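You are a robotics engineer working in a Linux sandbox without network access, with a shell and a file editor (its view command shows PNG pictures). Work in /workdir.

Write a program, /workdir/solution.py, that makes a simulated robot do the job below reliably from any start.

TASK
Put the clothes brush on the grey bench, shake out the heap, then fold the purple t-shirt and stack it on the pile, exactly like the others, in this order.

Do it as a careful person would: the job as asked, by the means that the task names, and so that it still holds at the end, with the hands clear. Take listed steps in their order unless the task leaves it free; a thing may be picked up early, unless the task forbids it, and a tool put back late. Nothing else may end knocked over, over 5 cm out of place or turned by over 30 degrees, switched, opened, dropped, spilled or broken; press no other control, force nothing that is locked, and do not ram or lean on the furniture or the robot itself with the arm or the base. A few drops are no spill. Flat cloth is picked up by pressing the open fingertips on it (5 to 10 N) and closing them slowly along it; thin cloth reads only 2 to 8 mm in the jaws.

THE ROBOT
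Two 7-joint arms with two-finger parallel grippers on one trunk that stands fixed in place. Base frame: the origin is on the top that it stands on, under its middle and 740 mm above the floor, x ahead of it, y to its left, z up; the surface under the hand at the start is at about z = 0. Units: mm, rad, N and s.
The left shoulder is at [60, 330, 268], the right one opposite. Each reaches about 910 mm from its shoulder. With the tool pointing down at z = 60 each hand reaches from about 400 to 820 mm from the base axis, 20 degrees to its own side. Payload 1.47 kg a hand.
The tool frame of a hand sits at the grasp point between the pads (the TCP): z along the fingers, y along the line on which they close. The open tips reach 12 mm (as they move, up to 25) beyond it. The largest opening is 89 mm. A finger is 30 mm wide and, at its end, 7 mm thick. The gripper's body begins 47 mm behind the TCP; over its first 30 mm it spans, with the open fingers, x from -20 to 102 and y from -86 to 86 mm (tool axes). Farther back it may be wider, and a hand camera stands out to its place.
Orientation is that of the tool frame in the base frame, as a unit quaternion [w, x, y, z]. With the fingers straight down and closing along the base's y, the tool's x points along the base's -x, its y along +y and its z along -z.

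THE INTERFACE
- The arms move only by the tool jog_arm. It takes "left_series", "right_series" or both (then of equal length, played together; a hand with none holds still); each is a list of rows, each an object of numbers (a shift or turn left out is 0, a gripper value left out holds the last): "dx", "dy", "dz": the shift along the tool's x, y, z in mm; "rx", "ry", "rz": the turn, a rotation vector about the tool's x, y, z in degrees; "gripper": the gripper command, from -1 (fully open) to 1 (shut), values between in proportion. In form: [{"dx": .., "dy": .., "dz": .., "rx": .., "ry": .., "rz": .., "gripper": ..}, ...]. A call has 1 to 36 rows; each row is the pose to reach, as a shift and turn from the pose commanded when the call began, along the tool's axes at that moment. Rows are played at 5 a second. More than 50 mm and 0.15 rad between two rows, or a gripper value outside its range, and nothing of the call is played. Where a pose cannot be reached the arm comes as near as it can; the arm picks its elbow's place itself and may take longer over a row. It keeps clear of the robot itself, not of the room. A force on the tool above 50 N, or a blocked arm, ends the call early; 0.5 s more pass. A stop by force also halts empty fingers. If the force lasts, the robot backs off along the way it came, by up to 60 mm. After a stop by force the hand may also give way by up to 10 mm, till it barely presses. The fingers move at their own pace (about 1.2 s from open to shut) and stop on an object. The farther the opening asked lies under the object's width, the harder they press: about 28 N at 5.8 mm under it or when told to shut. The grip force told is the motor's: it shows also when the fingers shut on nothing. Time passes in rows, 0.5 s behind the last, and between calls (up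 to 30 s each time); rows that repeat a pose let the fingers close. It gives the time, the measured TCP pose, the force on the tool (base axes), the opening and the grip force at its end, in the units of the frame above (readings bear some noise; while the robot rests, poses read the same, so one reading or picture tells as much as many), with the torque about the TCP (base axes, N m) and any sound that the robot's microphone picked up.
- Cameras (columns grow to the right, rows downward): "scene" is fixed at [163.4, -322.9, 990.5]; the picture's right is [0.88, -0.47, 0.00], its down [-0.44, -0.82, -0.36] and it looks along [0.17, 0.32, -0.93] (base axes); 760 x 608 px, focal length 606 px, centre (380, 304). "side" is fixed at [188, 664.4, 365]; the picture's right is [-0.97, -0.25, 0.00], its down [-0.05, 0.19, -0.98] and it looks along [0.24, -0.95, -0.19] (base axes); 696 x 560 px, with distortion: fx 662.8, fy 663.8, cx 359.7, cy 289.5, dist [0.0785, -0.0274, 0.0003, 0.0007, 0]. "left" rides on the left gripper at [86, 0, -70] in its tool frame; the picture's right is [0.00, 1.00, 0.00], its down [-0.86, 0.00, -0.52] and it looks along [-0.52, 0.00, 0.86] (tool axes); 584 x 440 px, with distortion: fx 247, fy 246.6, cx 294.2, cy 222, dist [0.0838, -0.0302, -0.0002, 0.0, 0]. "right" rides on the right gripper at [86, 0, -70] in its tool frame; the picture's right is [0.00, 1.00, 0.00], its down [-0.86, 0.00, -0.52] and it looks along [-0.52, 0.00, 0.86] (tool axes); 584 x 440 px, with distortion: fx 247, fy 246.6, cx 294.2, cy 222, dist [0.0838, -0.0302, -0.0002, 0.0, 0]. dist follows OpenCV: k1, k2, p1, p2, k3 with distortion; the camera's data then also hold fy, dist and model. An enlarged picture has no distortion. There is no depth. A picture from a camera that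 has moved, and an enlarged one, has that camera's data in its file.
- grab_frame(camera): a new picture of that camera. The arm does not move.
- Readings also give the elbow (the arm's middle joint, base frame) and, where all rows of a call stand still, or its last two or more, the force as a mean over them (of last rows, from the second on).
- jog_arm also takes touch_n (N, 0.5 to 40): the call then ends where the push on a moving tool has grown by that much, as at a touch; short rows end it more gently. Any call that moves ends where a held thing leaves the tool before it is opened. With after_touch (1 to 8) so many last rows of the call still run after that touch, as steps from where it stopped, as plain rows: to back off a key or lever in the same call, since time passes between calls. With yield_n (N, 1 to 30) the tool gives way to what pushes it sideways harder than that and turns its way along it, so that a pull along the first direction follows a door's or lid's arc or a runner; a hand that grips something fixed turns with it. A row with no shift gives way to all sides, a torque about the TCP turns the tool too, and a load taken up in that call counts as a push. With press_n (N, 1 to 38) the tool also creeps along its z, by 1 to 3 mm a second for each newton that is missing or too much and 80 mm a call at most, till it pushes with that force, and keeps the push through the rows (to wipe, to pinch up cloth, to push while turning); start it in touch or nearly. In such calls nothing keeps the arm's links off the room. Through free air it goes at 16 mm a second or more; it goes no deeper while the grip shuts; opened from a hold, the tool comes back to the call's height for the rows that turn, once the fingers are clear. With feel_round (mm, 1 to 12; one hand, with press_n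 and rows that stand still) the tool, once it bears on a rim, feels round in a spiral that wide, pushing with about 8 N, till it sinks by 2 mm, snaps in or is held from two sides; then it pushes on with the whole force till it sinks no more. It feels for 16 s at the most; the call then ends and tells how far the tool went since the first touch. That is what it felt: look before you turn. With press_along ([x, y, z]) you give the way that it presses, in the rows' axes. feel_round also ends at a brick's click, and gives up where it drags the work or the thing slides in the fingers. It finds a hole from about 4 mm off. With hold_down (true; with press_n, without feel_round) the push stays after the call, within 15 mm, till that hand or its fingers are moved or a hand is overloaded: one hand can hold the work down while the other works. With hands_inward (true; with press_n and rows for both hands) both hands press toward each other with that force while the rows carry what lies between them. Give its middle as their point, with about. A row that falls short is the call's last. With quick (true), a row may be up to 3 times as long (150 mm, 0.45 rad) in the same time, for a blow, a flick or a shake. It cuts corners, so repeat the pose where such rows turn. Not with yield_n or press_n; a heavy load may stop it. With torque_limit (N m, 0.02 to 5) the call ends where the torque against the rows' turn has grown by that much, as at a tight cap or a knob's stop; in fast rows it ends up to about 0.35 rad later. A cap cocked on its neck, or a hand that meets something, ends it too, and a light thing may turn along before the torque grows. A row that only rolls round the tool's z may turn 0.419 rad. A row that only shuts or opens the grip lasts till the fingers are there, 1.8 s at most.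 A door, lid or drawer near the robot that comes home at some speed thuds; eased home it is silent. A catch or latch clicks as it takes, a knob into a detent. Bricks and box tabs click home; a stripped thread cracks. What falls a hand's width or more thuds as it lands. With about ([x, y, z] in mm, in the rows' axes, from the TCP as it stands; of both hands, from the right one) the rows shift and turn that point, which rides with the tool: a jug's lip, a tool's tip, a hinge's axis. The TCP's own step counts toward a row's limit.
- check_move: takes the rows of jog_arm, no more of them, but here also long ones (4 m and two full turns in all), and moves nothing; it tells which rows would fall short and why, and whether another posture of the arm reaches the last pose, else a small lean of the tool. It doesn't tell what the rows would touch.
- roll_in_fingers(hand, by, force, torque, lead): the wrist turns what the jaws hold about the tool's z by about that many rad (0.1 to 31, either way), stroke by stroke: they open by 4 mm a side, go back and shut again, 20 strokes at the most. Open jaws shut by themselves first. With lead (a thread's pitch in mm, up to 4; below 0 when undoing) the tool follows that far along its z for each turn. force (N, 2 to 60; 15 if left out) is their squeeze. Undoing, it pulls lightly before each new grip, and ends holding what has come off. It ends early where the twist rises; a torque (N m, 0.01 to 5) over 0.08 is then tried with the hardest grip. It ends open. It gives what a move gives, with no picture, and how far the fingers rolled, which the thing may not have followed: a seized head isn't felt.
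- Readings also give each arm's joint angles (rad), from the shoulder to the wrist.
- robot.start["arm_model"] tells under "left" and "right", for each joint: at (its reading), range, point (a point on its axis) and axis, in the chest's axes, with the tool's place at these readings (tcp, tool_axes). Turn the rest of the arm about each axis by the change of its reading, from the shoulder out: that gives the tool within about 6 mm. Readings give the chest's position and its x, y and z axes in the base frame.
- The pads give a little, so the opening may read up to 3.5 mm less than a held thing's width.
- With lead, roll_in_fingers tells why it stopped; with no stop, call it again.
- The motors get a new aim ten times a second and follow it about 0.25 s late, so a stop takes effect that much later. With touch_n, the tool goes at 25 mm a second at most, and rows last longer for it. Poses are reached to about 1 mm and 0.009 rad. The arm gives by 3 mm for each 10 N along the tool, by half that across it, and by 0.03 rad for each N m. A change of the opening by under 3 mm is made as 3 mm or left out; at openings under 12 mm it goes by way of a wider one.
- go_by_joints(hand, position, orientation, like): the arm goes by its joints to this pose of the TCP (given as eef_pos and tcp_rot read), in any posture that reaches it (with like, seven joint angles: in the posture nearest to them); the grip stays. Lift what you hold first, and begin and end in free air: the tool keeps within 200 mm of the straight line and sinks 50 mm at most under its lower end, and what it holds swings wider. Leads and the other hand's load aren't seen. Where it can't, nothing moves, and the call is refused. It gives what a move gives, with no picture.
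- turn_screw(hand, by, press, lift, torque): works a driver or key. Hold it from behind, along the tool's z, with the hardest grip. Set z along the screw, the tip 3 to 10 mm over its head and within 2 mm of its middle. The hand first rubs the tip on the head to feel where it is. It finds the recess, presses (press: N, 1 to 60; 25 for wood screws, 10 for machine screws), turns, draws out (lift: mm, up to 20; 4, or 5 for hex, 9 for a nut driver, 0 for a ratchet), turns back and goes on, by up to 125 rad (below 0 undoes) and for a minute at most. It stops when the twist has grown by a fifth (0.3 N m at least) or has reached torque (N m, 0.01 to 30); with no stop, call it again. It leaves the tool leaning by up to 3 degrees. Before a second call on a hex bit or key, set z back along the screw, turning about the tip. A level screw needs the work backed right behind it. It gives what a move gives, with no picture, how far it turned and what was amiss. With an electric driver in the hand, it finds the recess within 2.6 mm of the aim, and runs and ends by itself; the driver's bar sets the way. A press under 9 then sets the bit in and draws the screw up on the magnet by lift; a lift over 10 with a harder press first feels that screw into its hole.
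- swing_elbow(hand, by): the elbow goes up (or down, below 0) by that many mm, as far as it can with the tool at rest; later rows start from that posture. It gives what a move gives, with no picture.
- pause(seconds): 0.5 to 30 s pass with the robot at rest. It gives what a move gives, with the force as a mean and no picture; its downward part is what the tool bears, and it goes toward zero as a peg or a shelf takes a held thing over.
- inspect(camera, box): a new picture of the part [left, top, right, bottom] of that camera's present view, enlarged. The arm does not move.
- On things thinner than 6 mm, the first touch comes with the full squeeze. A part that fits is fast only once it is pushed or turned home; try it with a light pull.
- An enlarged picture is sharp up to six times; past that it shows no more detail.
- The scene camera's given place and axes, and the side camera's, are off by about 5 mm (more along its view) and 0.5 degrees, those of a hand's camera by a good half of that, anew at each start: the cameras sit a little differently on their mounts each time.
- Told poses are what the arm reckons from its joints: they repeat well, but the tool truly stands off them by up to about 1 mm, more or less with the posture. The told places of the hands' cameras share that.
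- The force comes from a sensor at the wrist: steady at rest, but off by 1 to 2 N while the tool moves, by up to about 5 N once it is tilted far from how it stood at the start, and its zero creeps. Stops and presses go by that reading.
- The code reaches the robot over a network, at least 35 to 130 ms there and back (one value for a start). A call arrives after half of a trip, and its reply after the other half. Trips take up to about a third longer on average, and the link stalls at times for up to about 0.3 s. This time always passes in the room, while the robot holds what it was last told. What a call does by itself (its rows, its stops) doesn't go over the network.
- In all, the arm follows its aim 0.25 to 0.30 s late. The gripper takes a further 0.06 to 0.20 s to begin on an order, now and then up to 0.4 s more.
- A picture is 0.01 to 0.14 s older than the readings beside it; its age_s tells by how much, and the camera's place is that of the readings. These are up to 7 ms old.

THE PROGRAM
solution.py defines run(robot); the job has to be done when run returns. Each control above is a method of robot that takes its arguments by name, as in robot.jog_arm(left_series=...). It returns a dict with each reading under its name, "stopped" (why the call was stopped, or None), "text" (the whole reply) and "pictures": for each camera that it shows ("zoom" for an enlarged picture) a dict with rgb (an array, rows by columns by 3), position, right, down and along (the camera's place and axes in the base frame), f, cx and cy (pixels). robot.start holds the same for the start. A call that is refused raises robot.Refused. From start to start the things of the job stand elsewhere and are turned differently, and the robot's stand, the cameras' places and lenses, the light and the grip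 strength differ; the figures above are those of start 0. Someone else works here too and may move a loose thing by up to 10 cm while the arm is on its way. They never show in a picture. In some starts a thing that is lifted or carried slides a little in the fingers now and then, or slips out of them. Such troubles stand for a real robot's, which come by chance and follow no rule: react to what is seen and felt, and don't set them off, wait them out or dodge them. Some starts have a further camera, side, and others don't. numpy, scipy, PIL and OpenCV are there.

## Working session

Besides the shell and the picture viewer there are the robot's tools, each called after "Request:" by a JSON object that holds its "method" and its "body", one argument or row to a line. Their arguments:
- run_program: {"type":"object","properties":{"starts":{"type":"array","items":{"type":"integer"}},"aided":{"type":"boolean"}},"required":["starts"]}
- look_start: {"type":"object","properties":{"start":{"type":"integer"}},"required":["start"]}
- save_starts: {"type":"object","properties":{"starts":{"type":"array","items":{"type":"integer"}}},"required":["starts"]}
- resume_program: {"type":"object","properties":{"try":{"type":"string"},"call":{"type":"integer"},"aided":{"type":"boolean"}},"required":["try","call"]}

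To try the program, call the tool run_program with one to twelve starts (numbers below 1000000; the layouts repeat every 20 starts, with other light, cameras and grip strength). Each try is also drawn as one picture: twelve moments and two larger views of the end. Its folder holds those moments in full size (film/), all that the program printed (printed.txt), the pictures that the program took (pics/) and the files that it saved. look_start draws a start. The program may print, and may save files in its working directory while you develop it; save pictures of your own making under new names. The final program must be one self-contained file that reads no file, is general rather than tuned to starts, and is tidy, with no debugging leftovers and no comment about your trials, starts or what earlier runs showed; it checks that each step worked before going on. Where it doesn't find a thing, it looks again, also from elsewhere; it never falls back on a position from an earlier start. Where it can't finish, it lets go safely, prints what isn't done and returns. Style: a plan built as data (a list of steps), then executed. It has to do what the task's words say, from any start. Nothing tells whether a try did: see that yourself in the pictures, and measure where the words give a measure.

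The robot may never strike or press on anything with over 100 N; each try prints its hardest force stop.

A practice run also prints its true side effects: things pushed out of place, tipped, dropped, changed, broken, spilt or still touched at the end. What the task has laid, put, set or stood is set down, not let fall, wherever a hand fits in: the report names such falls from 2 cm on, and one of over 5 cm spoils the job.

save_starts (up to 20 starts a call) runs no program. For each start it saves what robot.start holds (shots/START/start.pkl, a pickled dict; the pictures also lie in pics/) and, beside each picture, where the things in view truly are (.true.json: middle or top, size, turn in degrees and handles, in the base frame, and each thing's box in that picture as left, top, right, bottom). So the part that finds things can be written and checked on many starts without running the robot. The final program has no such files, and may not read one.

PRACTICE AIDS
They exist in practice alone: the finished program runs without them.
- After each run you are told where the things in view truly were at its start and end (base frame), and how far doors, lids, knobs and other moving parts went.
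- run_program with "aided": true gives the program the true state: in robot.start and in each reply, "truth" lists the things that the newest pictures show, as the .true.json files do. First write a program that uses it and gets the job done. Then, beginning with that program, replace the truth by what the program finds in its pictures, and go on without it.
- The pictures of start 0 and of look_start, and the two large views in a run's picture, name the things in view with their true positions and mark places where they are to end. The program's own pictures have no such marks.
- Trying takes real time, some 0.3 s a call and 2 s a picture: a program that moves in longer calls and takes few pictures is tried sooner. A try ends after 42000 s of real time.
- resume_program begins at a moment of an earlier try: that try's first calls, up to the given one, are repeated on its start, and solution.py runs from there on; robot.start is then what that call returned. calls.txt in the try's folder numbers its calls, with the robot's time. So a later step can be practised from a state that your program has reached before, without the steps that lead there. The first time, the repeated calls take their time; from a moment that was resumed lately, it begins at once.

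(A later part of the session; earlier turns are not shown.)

View /tmp/m.png

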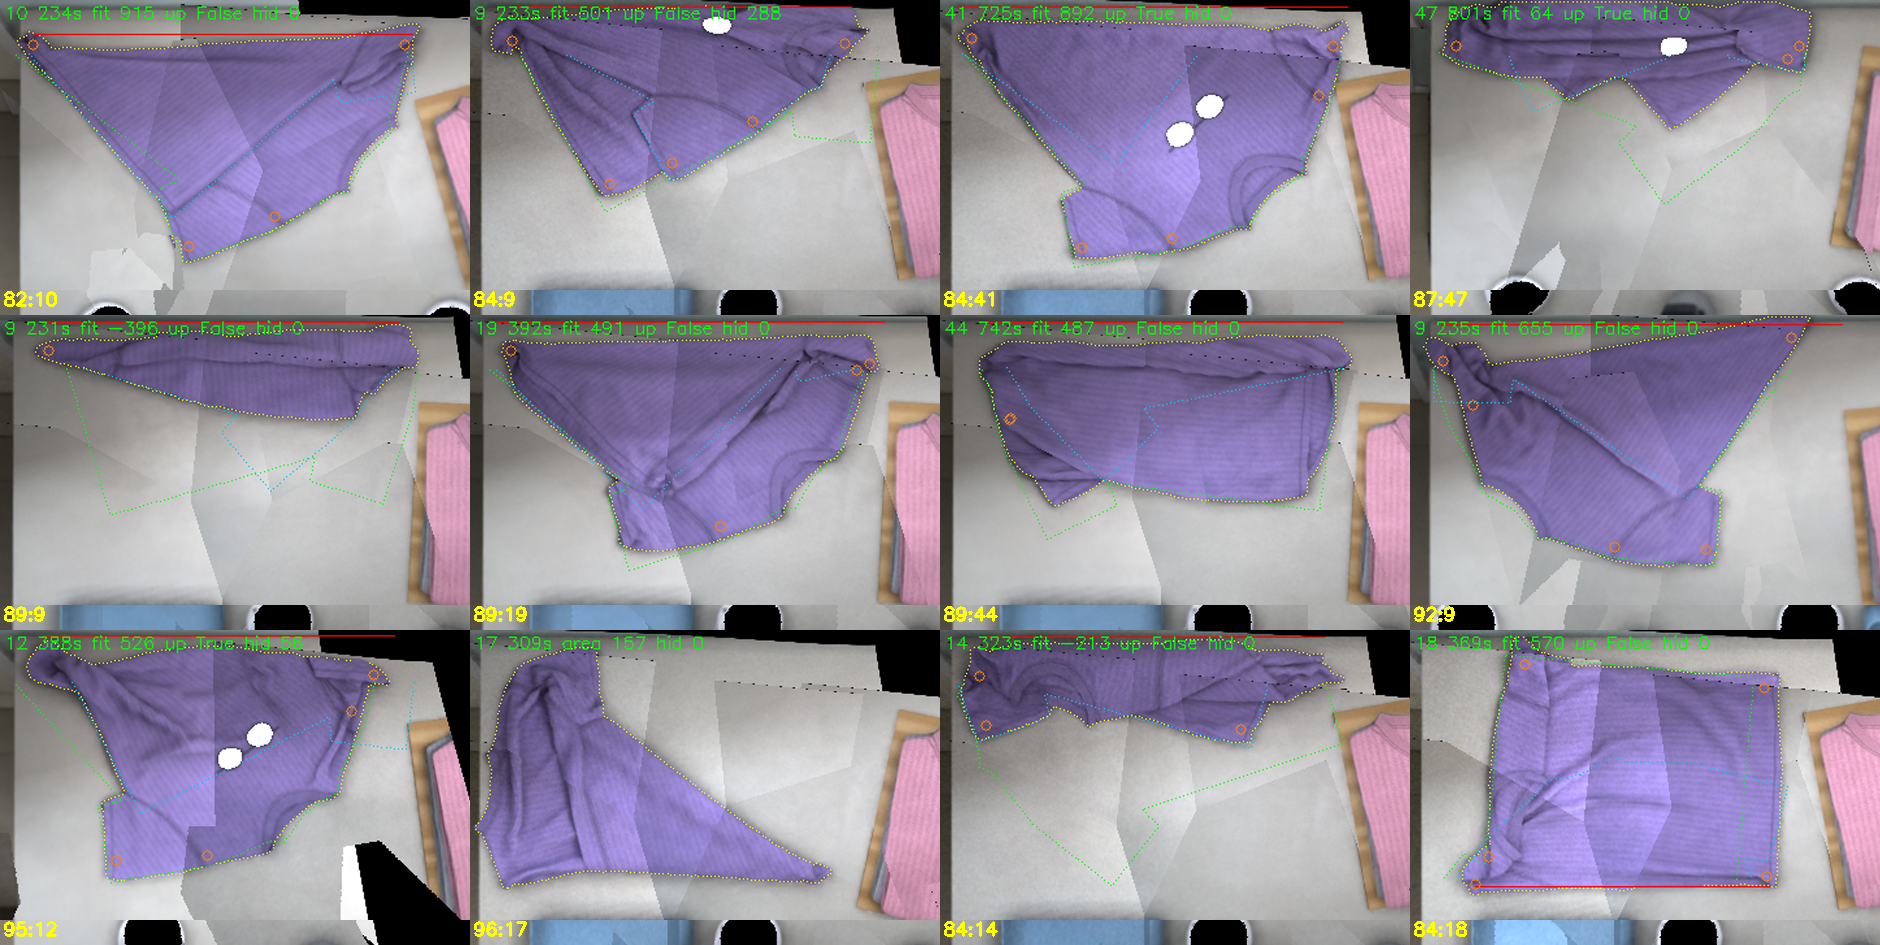

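```bash
cd /workdir; awk '/===== take the hem/{f=1} /===== smooth/{if(f) exit} f' runs/026_start83/log.txt | grep -v "UNWIND" | sed -E -e 's/ g[0-9.]+ F\[[^]]*\] e\[[^]]*\] q\[[^]]*\]//g' -e "s/\{quick: True\}//" | cut -c1-200; echo; awk '/===== put the tray/{f=1} f' runs/026_start93/log.txt | grep -v "UNWIND" | sed -E -e 's/ e\[[^]]*\] q\[[^]]*\]//g' -e "s/\{quick: True\}//" | cut -c1-260 | head -40; for s in 81 82 83 85 92 93 96 97; do echo -n "$s "; awk '/===== stack/{print p; exit} /jog/{p=$0}' runs/026_start$s/log.txt | grep -o "gap [0-9.]*" | tr '\n' ' '; grep "check_shape" runs/026_start$s/log.txt | sed -n 2p | cut -c1-110; done
```

```text
 351.6 ===== take the hem real 77 min
 354.0   jog 5   | l [270, 590, 310, 51, 0] gap 88.8
 354.0 > find (pile, right, [350.0, -421.8], (340.0, 276.0), ((44.0, function))) 
 355.6   jog 4   | r [369, -217, 341, -9, 11] gap 88.8
 358.3   jog 3   | r [383, -433, 341, -18, 22] gap 88.8
 359.6 < find (Box([350.4, -423.8], (345.7, 276.7), 5.5), 44.0)
 359.6 > within_sides (Box([359.5, 201.6], (673.2, 275.9), 91.3), -251.6, 30) 
 359.6 < within_sides {left: -107.0, right: 105.7}
 359.6 > scoop ({left: [473.5, -96.3]}, 91.3, 58.0, 7, 9) 
 362.9   jog 8   | l [477, -124, 136, 1, 0] gap 58.1
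 366.5   jog 3 {}  | l [478, -124, 11, 1, 0] gap 58.1
 368.4   jog 6 {press_n: 6}  | l [477, -125, 3, 1, 0] gap 58.8
 371.1   jog 10 {touch_n: 22}  | l [473, -101, 7, 1, 0] gap 6.0
 371.1 SHOT 12 scoop
 373.1   jog 3 {}  | l [473, -99, 18, 2, 0] gap 4.3
 373.1 > scoop ({right: [260.7, -94.5]}, 91.3, 58.0, 7, 9) 
 374.3   jog 3   | r [323, -184, 186, -4, 5] gap 58.3
 376.6   jog 2   | r [262, -124, 135, 1, 0] gap 58.1
 377.9   jog 3 {}  | r [260, -123, 9, 1, 0] gap 58.3
 379.8   jog 6 {press_n: 6}  | r [261, -122, 3, 1, 0] gap 58.8
 382.0   jog 10 {touch_n: 22} stopped in row 7 (right hand): the force on the tool changed by as much as was asked; the commanded pose now lies on the row's line, as far along as the tool got | r [261
 383.4   jog 4 {touch_n: 22}  | r [260, -100, 9, 1, 0] gap 5.5
 383.4 SHOT 13 scoop
 384.8   jog 3 {}  | r [260, -101, 21, 1, 0] gap 5.3
 384.8 ===== fold the hem over real 89 min
 387.1   jog 8 {}  | l [474, -325, 144, 2, 0] gap 4.1 | r [260, -329, 145, 2, 0] gap 5.3
 389.5   jog 8 {}  | l [467, 16, 145, 2, 0] gap 4.1 | r [253, 13, 146, 2, 0] gap 5.3
 389.5 > see_collar (91.0) 
 389.5 < see_collar [330.8, 273.5]
 389.5 SHOT 14 see_collar
 395.4   jog 16 {}  | l [439, 185, 130, 2, 0] gap 30.0 | r [225, 182, 129, 2, 0] gap 29.5
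 395.4 ===== check the folded shirt real 94 min
 397.9   jog 8   | r [355, -477, 288, -37, 0] gap 88.3
 400.4   jog 2   | r [300, -560, 310, -44, 0] gap 88.3
 402.2   jog 6   | l [348, 151, 370, -32, 22] gap 88.8
 402.2 SHOT 15 see_packet
 402.2 > check_shape (Shirt, Box([333.3, 82.4], (374.1, 285.4), 92.2), (372.0, 284.0), (25, 24), 15) 
 402.2 ===== take the folded shirt real 95 min
 405.4   jog 6   | l [366, 452, 332, 20, 0] gap 88.8
 409.6   jog 3   | l [272, 589, 310, 51, 0] gap 88.8
 409.6 > find (pile, right, [350.4, -423.8], (340.0, 276.0), ((44.0, function))) 
 410.9   jog 3   | r [383, -434, 340, -18, 22] gap 88.3
 410.9 < find (Box([350.4, -423.5], (345.5, 276.7), 5.5), 44.0)
 410.9 > within_sides (Box([333.3, 82.4], (374.1, 285.4), 92.2), 40.1, 18) 
 410.9 < within_sides {left: -116.1, right: 121.1}
 410.9 > scoop ({left: [447.0, 146.8], right: [210.0, 137.8]}, 272.2, 86, 9, 22) 
 413.0   jog 2   | l [346, 491, 261, 37, -1] gap 85.9 | r [379, -246, 281, -12, 18] gap 85.7
 416.2   jog 6   | l [445, 188, 135, 2, 0] gap 85.9 | r [207, 179, 135, 2, 0] gap 85.7
 417.5   jog 3 {}  | l [446, 189, 3, 2, 0] gap 85.9 | r [209, 180, 3, 2, 0] gap 85.7
 419.4   jog 6 {press_n: 6}  | l [446, 189, -1, 2, 0] gap 87.1 | r [209, 181, -3, 2, 0] gap 86.4
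 423.8   jog 15 {touch_n: 22}  | l [448, 152, 14, 2, 0] gap 11.5 | r [210, 142, 9, 2, 0] gap 7.9
 423.8 SHOT 16 scoop
 423.8 ===== stack it on the pile real 99 min
 423.8 > touch_down (237.5, 291.1) 
 423.8 < touch_down -162.0
 426.6   jog 9 {}  | l [451, 13, 210, 6, 29] gap 10.8 | r [215, 4, 212, -2, -37] gap 7.7
 430.9   jog 7 {}  | l [435, 0, 309, 27, 24] gap 10.3 | r [219, -101, 309, 25, -14] gap 7.7
 433.8   jog 5 {}  | l [396, 39, 331, 49, 12] gap 10.3 | r [240, -140, 331, 49, 1] gap 6.7
 440.7   jog 24 {}  | l [179, -321, 380, 85, 34] gap 10.3 | r [199, -558, 379, 96, 0] gap 5.5
 449.9   jog 30 {}  | l [470, -293, 171, 85, 14] gap 55.7 | r [491, -529, 172, 96, 0] gap 55.7

 541.4 ===== put the tray back real 124 min
 543.1   jog 2   | l [270, 590, 310, 51, 0] gap 88.7 g0.0 F[0.0, 0.5, -0.6]
 543.1 > find (tray, right, [30.0, -590.0], (310.0, 230.0), ((94.0, method), (50.0, function))) 
 546.0   jog 7   | r [163, -643, 349, -67, 15] gap 88.7 g0.0 F[0.2, -0.1, -0.8]
 549.6   jog 3   | r [21, -669, 341, -97, 22] gap 88.7 g0.0 F[0.0, 0.2, -0.4]
 549.6 < find (Box([32.5, -590.0], (310.0, 230.0), -90.0), 50.0)
 549.6 > carry_tray (Box([32.5, -590.0], (310.0, 230.0), -90.0), Box([369.4, 397.3], (310.0, 230.0), 10.5)) 
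 551.2   jog 2   | l [270, 590, 310, 51, 0] gap 88.7 g0.0 F[0.1, 0.5, -0.5]
 551.2 > grasp (right, [-78.5, -590.0], -90.0, 16.0, 45, (0.8, 8)) 
 553.3   jog 3 {}  | r [-55, -613, 249, -92, 5] gap 53.7 g0.1 F[-0.2, -0.1, -0.7]
 556.5   jog 6 {}  | r [-79, -590, 61, -90, 0] gap 45.6 g0.0 F[0.4, 0.1, -0.9]
 559.0   jog 9 {touch_n: 6}  | r [-78, -590, 16, -90, 0] gap 45.6 g0.1 F[0.0, 0.1, -0.9]
 562.5   jog 6 {}  | r [-78, -590, 16, -90, 0] gap 2.7 g25.3 F[-0.5, 0.2, -0.7]
 568.4   jog 25 {}  | r [475, -367, 188, -28, 0] gap 2.7 g25.5 F[-0.1, -0.1, -3.2]
 574.4   jog 19 {} stopped in row 17 (right hand): the held thing left the tool; the commanded pose is now the measured one | r [431, 201, 227, 5, 0] gap 0.0 g23.0 F[-0.1, 0.0, -0.5]
 574.4 !!!!! put the tray back Trouble('what was held slipped out of the fingers') 
 575.7   jog 3 {}  | r [430, 202, 130, 5, 0] gap 0.0 g22.8 F[0.1, 0.3, -0.2]
 580.7   jog 22 {touch_n: 4}  | r [431, 201, 21, 5, 0] gap 0.0 g22.6 F[0.2, 0.2, -0.6]
 584.2   jog 11 {}  | r [430, 201, 220, 5, 0] gap 60.5 g0.0 F[-0.1, 0.0, -0.8]
 585.3   jog 2   | l [270, 590, 310, 51, 0] gap 88.7 g0.0 F[0.1, 0.4, -0.4]
 588.1   jog 9   | r [298, -559, 311, -44, 0] gap 88.7 g0.0 F[0.0, 0.6, -0.8]
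 590.7   jog 2   | l [270, 590, 310, 51, 0] gap 88.7 g0.1 F[0.1, 0.2, -0.6]
 590.7 ===== put the tray back real 125 min
 591.8   jog 2   | l [270, 590, 310, 51, 0] gap 88.7 g0.1 F[0.0, 0.3, -0.5]
 591.8 > find (tray, right, [30.0, -590.0], (310.0, 230.0), ((94.0, method), (50.0, function))) 
 593.3   jog 4   | r [92, -658, 331, -83, 16] gap 88.7 g0.1 F[0.0, 0.0, -1.4]
 596.4   jog 2   | r [22, -668, 340, -97, 22] gap 88.7 g0.1 F[0.4, 0.1, -0.5]
 599.1   jog 4   | r [45, -669, 340, -92, 22] gap 88.7 g0.0 F[0.6, 0.1, -0.7]
 601.9   jog 4   | r [-98, -631, 339, -118, 22] gap 88.7 g0.0 F[0.8, 0.4, -0.3]
 603.9   jog 5   | r [101, -667, 340, -83, 22] gap 88.7 g0.1 F[0.0, 0.5, -0.5]
 605.9   jog 4   | r [-29, -658, 340, -105, 22] gap 88.7 g0.0 F[0.2, 0.4, -0.2]
 605.9 !!!!! put the tray back Trouble('the tray is not in sight') 
 607.4   jog 2   | l [270, 590, 310, 51, 0] gap 88.7 g0.0 F[0.2, 0.2, -0.4]
 610.1   jog 6   | r [299, -561, 311, -44, 0] gap 88.7 g0.1 F[-0.1, 0.1, -0.7]
 611.1   jog 2   | l [271, 590, 311, 51, 0] gap 88.7 g0.2 F[-0.1, 0.4, -0.4]
 611.1 ===== put the tray back real 126 min
 612.2   jog 2   | l [269, 590, 310, 51, 0] gap 88.7 g0.1 F[0.1, 0.3, -0.2]
 612.2 > find (tray, right, [30.0, -590.0], (310.0, 230.0), ((94.0, method), (50.0, function))) 
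 614.7   jog 5   | r [22, -667, 340, -96, 22] gap 88.7 g0.0 F[0.1, 0.4, -0.6]
 617.5   jog 4   | r [45, -669, 340, -93, 22] gap 88.7 g0.1 F[-0.4, -0.2, -0.8]
81 gap 9.9 gap 9.9  515.2 > check_shape (Shirt, Box([410.8, 94.1], (368.5, 288.0), 90.3), (372.0, 284.0), (25, 24), 15) 
82 gap 12.7 gap 8.8  605.4 > check_shape (Shirt, Box([414.5, 87.3], (369.9, 297.3), 90.6), (372.0, 284.0), (25, 24), 15) 
83 gap 11.5 gap 7.9  402.2 > check_shape (Shirt, Box([333.3, 82.4], (374.1, 285.4), 92.2), (372.0, 284.0), (25, 24), 15) 
85 gap 10.9 gap 9.6  482.4 > check_shape (Shirt, Box([397.7, 112.3], (363.8, 280.0), 96.1), (372.0, 284.0), (25, 24), 15) 
92 gap 7.6 gap 10.1  494.9 > check_shape (Shirt, Box([347.9, 101.9], (381.5, 279.8), 90.7), (372.0, 284.0), (25, 24), 15) 
93 gap 12.2 gap 11.2  430.1 > check_shape (Shirt, Box([385.8, 108.3], (369.8, 284.4), 93.2), (372.0, 284.0), (25, 24), 15) 
96 gap 12.5 gap 9.5  575.9 > check_shape (Shirt, Box([406.2, 96.4], (359.7, 292.7), 94.1), (372.0, 284.0), (25, 24), 15) 
97 gap 10.5 gap 8.8  560.6 > check_shape (Shirt, Box([393.0, 89.5], (377.5, 301.2), 92.7), (372.0, 284.0), (25, 24), 15) 
```

```bash
cd /workdir; for s in 83 87; do awk '/===== put the brush/{f=1} /===== make room/{if(f) exit} f' runs/026_start$s/log.txt | grep "grasp\|touch_n\|< find\|!!!\|gap [0-4]" | sed -E -e 's/ e\[[^]]*\] q\[[^]]*\]//g' -e "s/\{quick: True\}//" -e 's/the force on the tool changed.*tool got//' | cut -c1-200; done; grep -h "side effects\|basket" -r runs/026_start81/printed.txt runs/026_start81/calls.txt | head; tail -3 runs/026_start81/calls.txt
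```

```text
  14.8 < find (Box([325.9, -321.8], (108.0, 46.3), -2.0), 30.0)
  14.8 > grasp (right, [325.9, -321.8], -2.0, 6.0, 80, (26, 50)) 
  19.2   jog 10 {touch_n: 6} stopped in row 5 (right hand):  | r [327, -320, 37, -2, 0] gap 79.9 g0.3 F[-0.2, -0.1, 0.4]
  20.6 !!!!! put the brush on the bench Trouble('the fingers did not close on the thing') 
  27.3 < find (Box([328.6, -324.7], (113.0, 41.3), -3.0), 74.0)
  27.3 > grasp (right, [328.6, -324.7], -3.0, 50.0, 80, (26, 50)) 
  32.0   jog 9 {touch_n: 6}  | r [330, -324, 50, -3, 0] gap 79.9 g0.1 F[0.0, -0.3, 0.0]
  34.9   jog 9 {}  | r [330, -324, 50, -3, 0] gap 41.5 g23.2 F[0.2, -0.1, -0.2]
  38.9   jog 17 {}  | r [506, -659, 67, 0, 0] gap 41.5 g22.9 F[0.0, -0.2, -0.5]
  40.0   jog 2 {}  | r [506, -659, 24, 0, 0] gap 41.5 g22.5 F[0.5, -0.1, -0.5]
  42.4   jog 8 {touch_n: 2} stopped in row 8 (right hand):  | r [506, -660, 6, 0, 0] gap 41.5 g23.1 F[-0.2, 0.1, 0.6]
  48.0 < find (Box([501.2, -658.8], (117.5, 37.5), 0.0), 30.0)
  17.7 < find (Box([349.1, -366.5], (107.3, 41.1), -15.5), 74.0)
  17.7 > grasp (right, [349.1, -366.5], -15.5, 50.0, 80, (26, 50)) 
  22.4   jog 9 {touch_n: 6}  | r [349, -366, 52, -16, 0] gap 79.9 g0.2 F[0.1, 0.3, 0.2]
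  25.6   jog 9 {}  | r [348, -367, 51, -16, 0] gap 0.0 g22.8 F[0.1, -0.2, 0.0]
  30.3 !!!!! put the brush on the bench Trouble('the fingers did not close on the thing') 
  38.7 < find (Box([266.1, -379.6], (103.3, 40.5), -15.0), 74.0)
  38.7 > grasp (right, [266.1, -379.6], -15.0, 50.0, 80, (26, 50)) 
  44.9   jog 10 {touch_n: 6}  | r [266, -380, 49, -15, -10] gap 79.9 g0.1 F[-0.1, 0.1, 0.5]
  47.3   jog 9 {}  | r [265, -380, 49, -15, -10] gap 41.5 g27.5 F[-0.4, 0.3, 0.4]
  51.8   jog 19 {}  | r [490, -730, 66, 0, 0] gap 41.5 g27.3 F[-0.2, -0.1, -0.5]
  52.8   jog 2 {}  | r [490, -730, 25, 0, 0] gap 41.5 g26.8 F[-0.1, 0.0, -0.5]
  54.0   jog 8 {touch_n: 2} stopped in row 3 (right hand):  | r [490, -730, 23, 0, 0] gap 41.5 g27.4 F[0.0, 0.1, 0.7]
  59.9 < find (Box([476.2, -732.5], (117.5, 40.0), 0.0), 30.0)
380 752.2 s jog_arm
381 756.5 s jog_arm
382 765.4 s jog_arm
```

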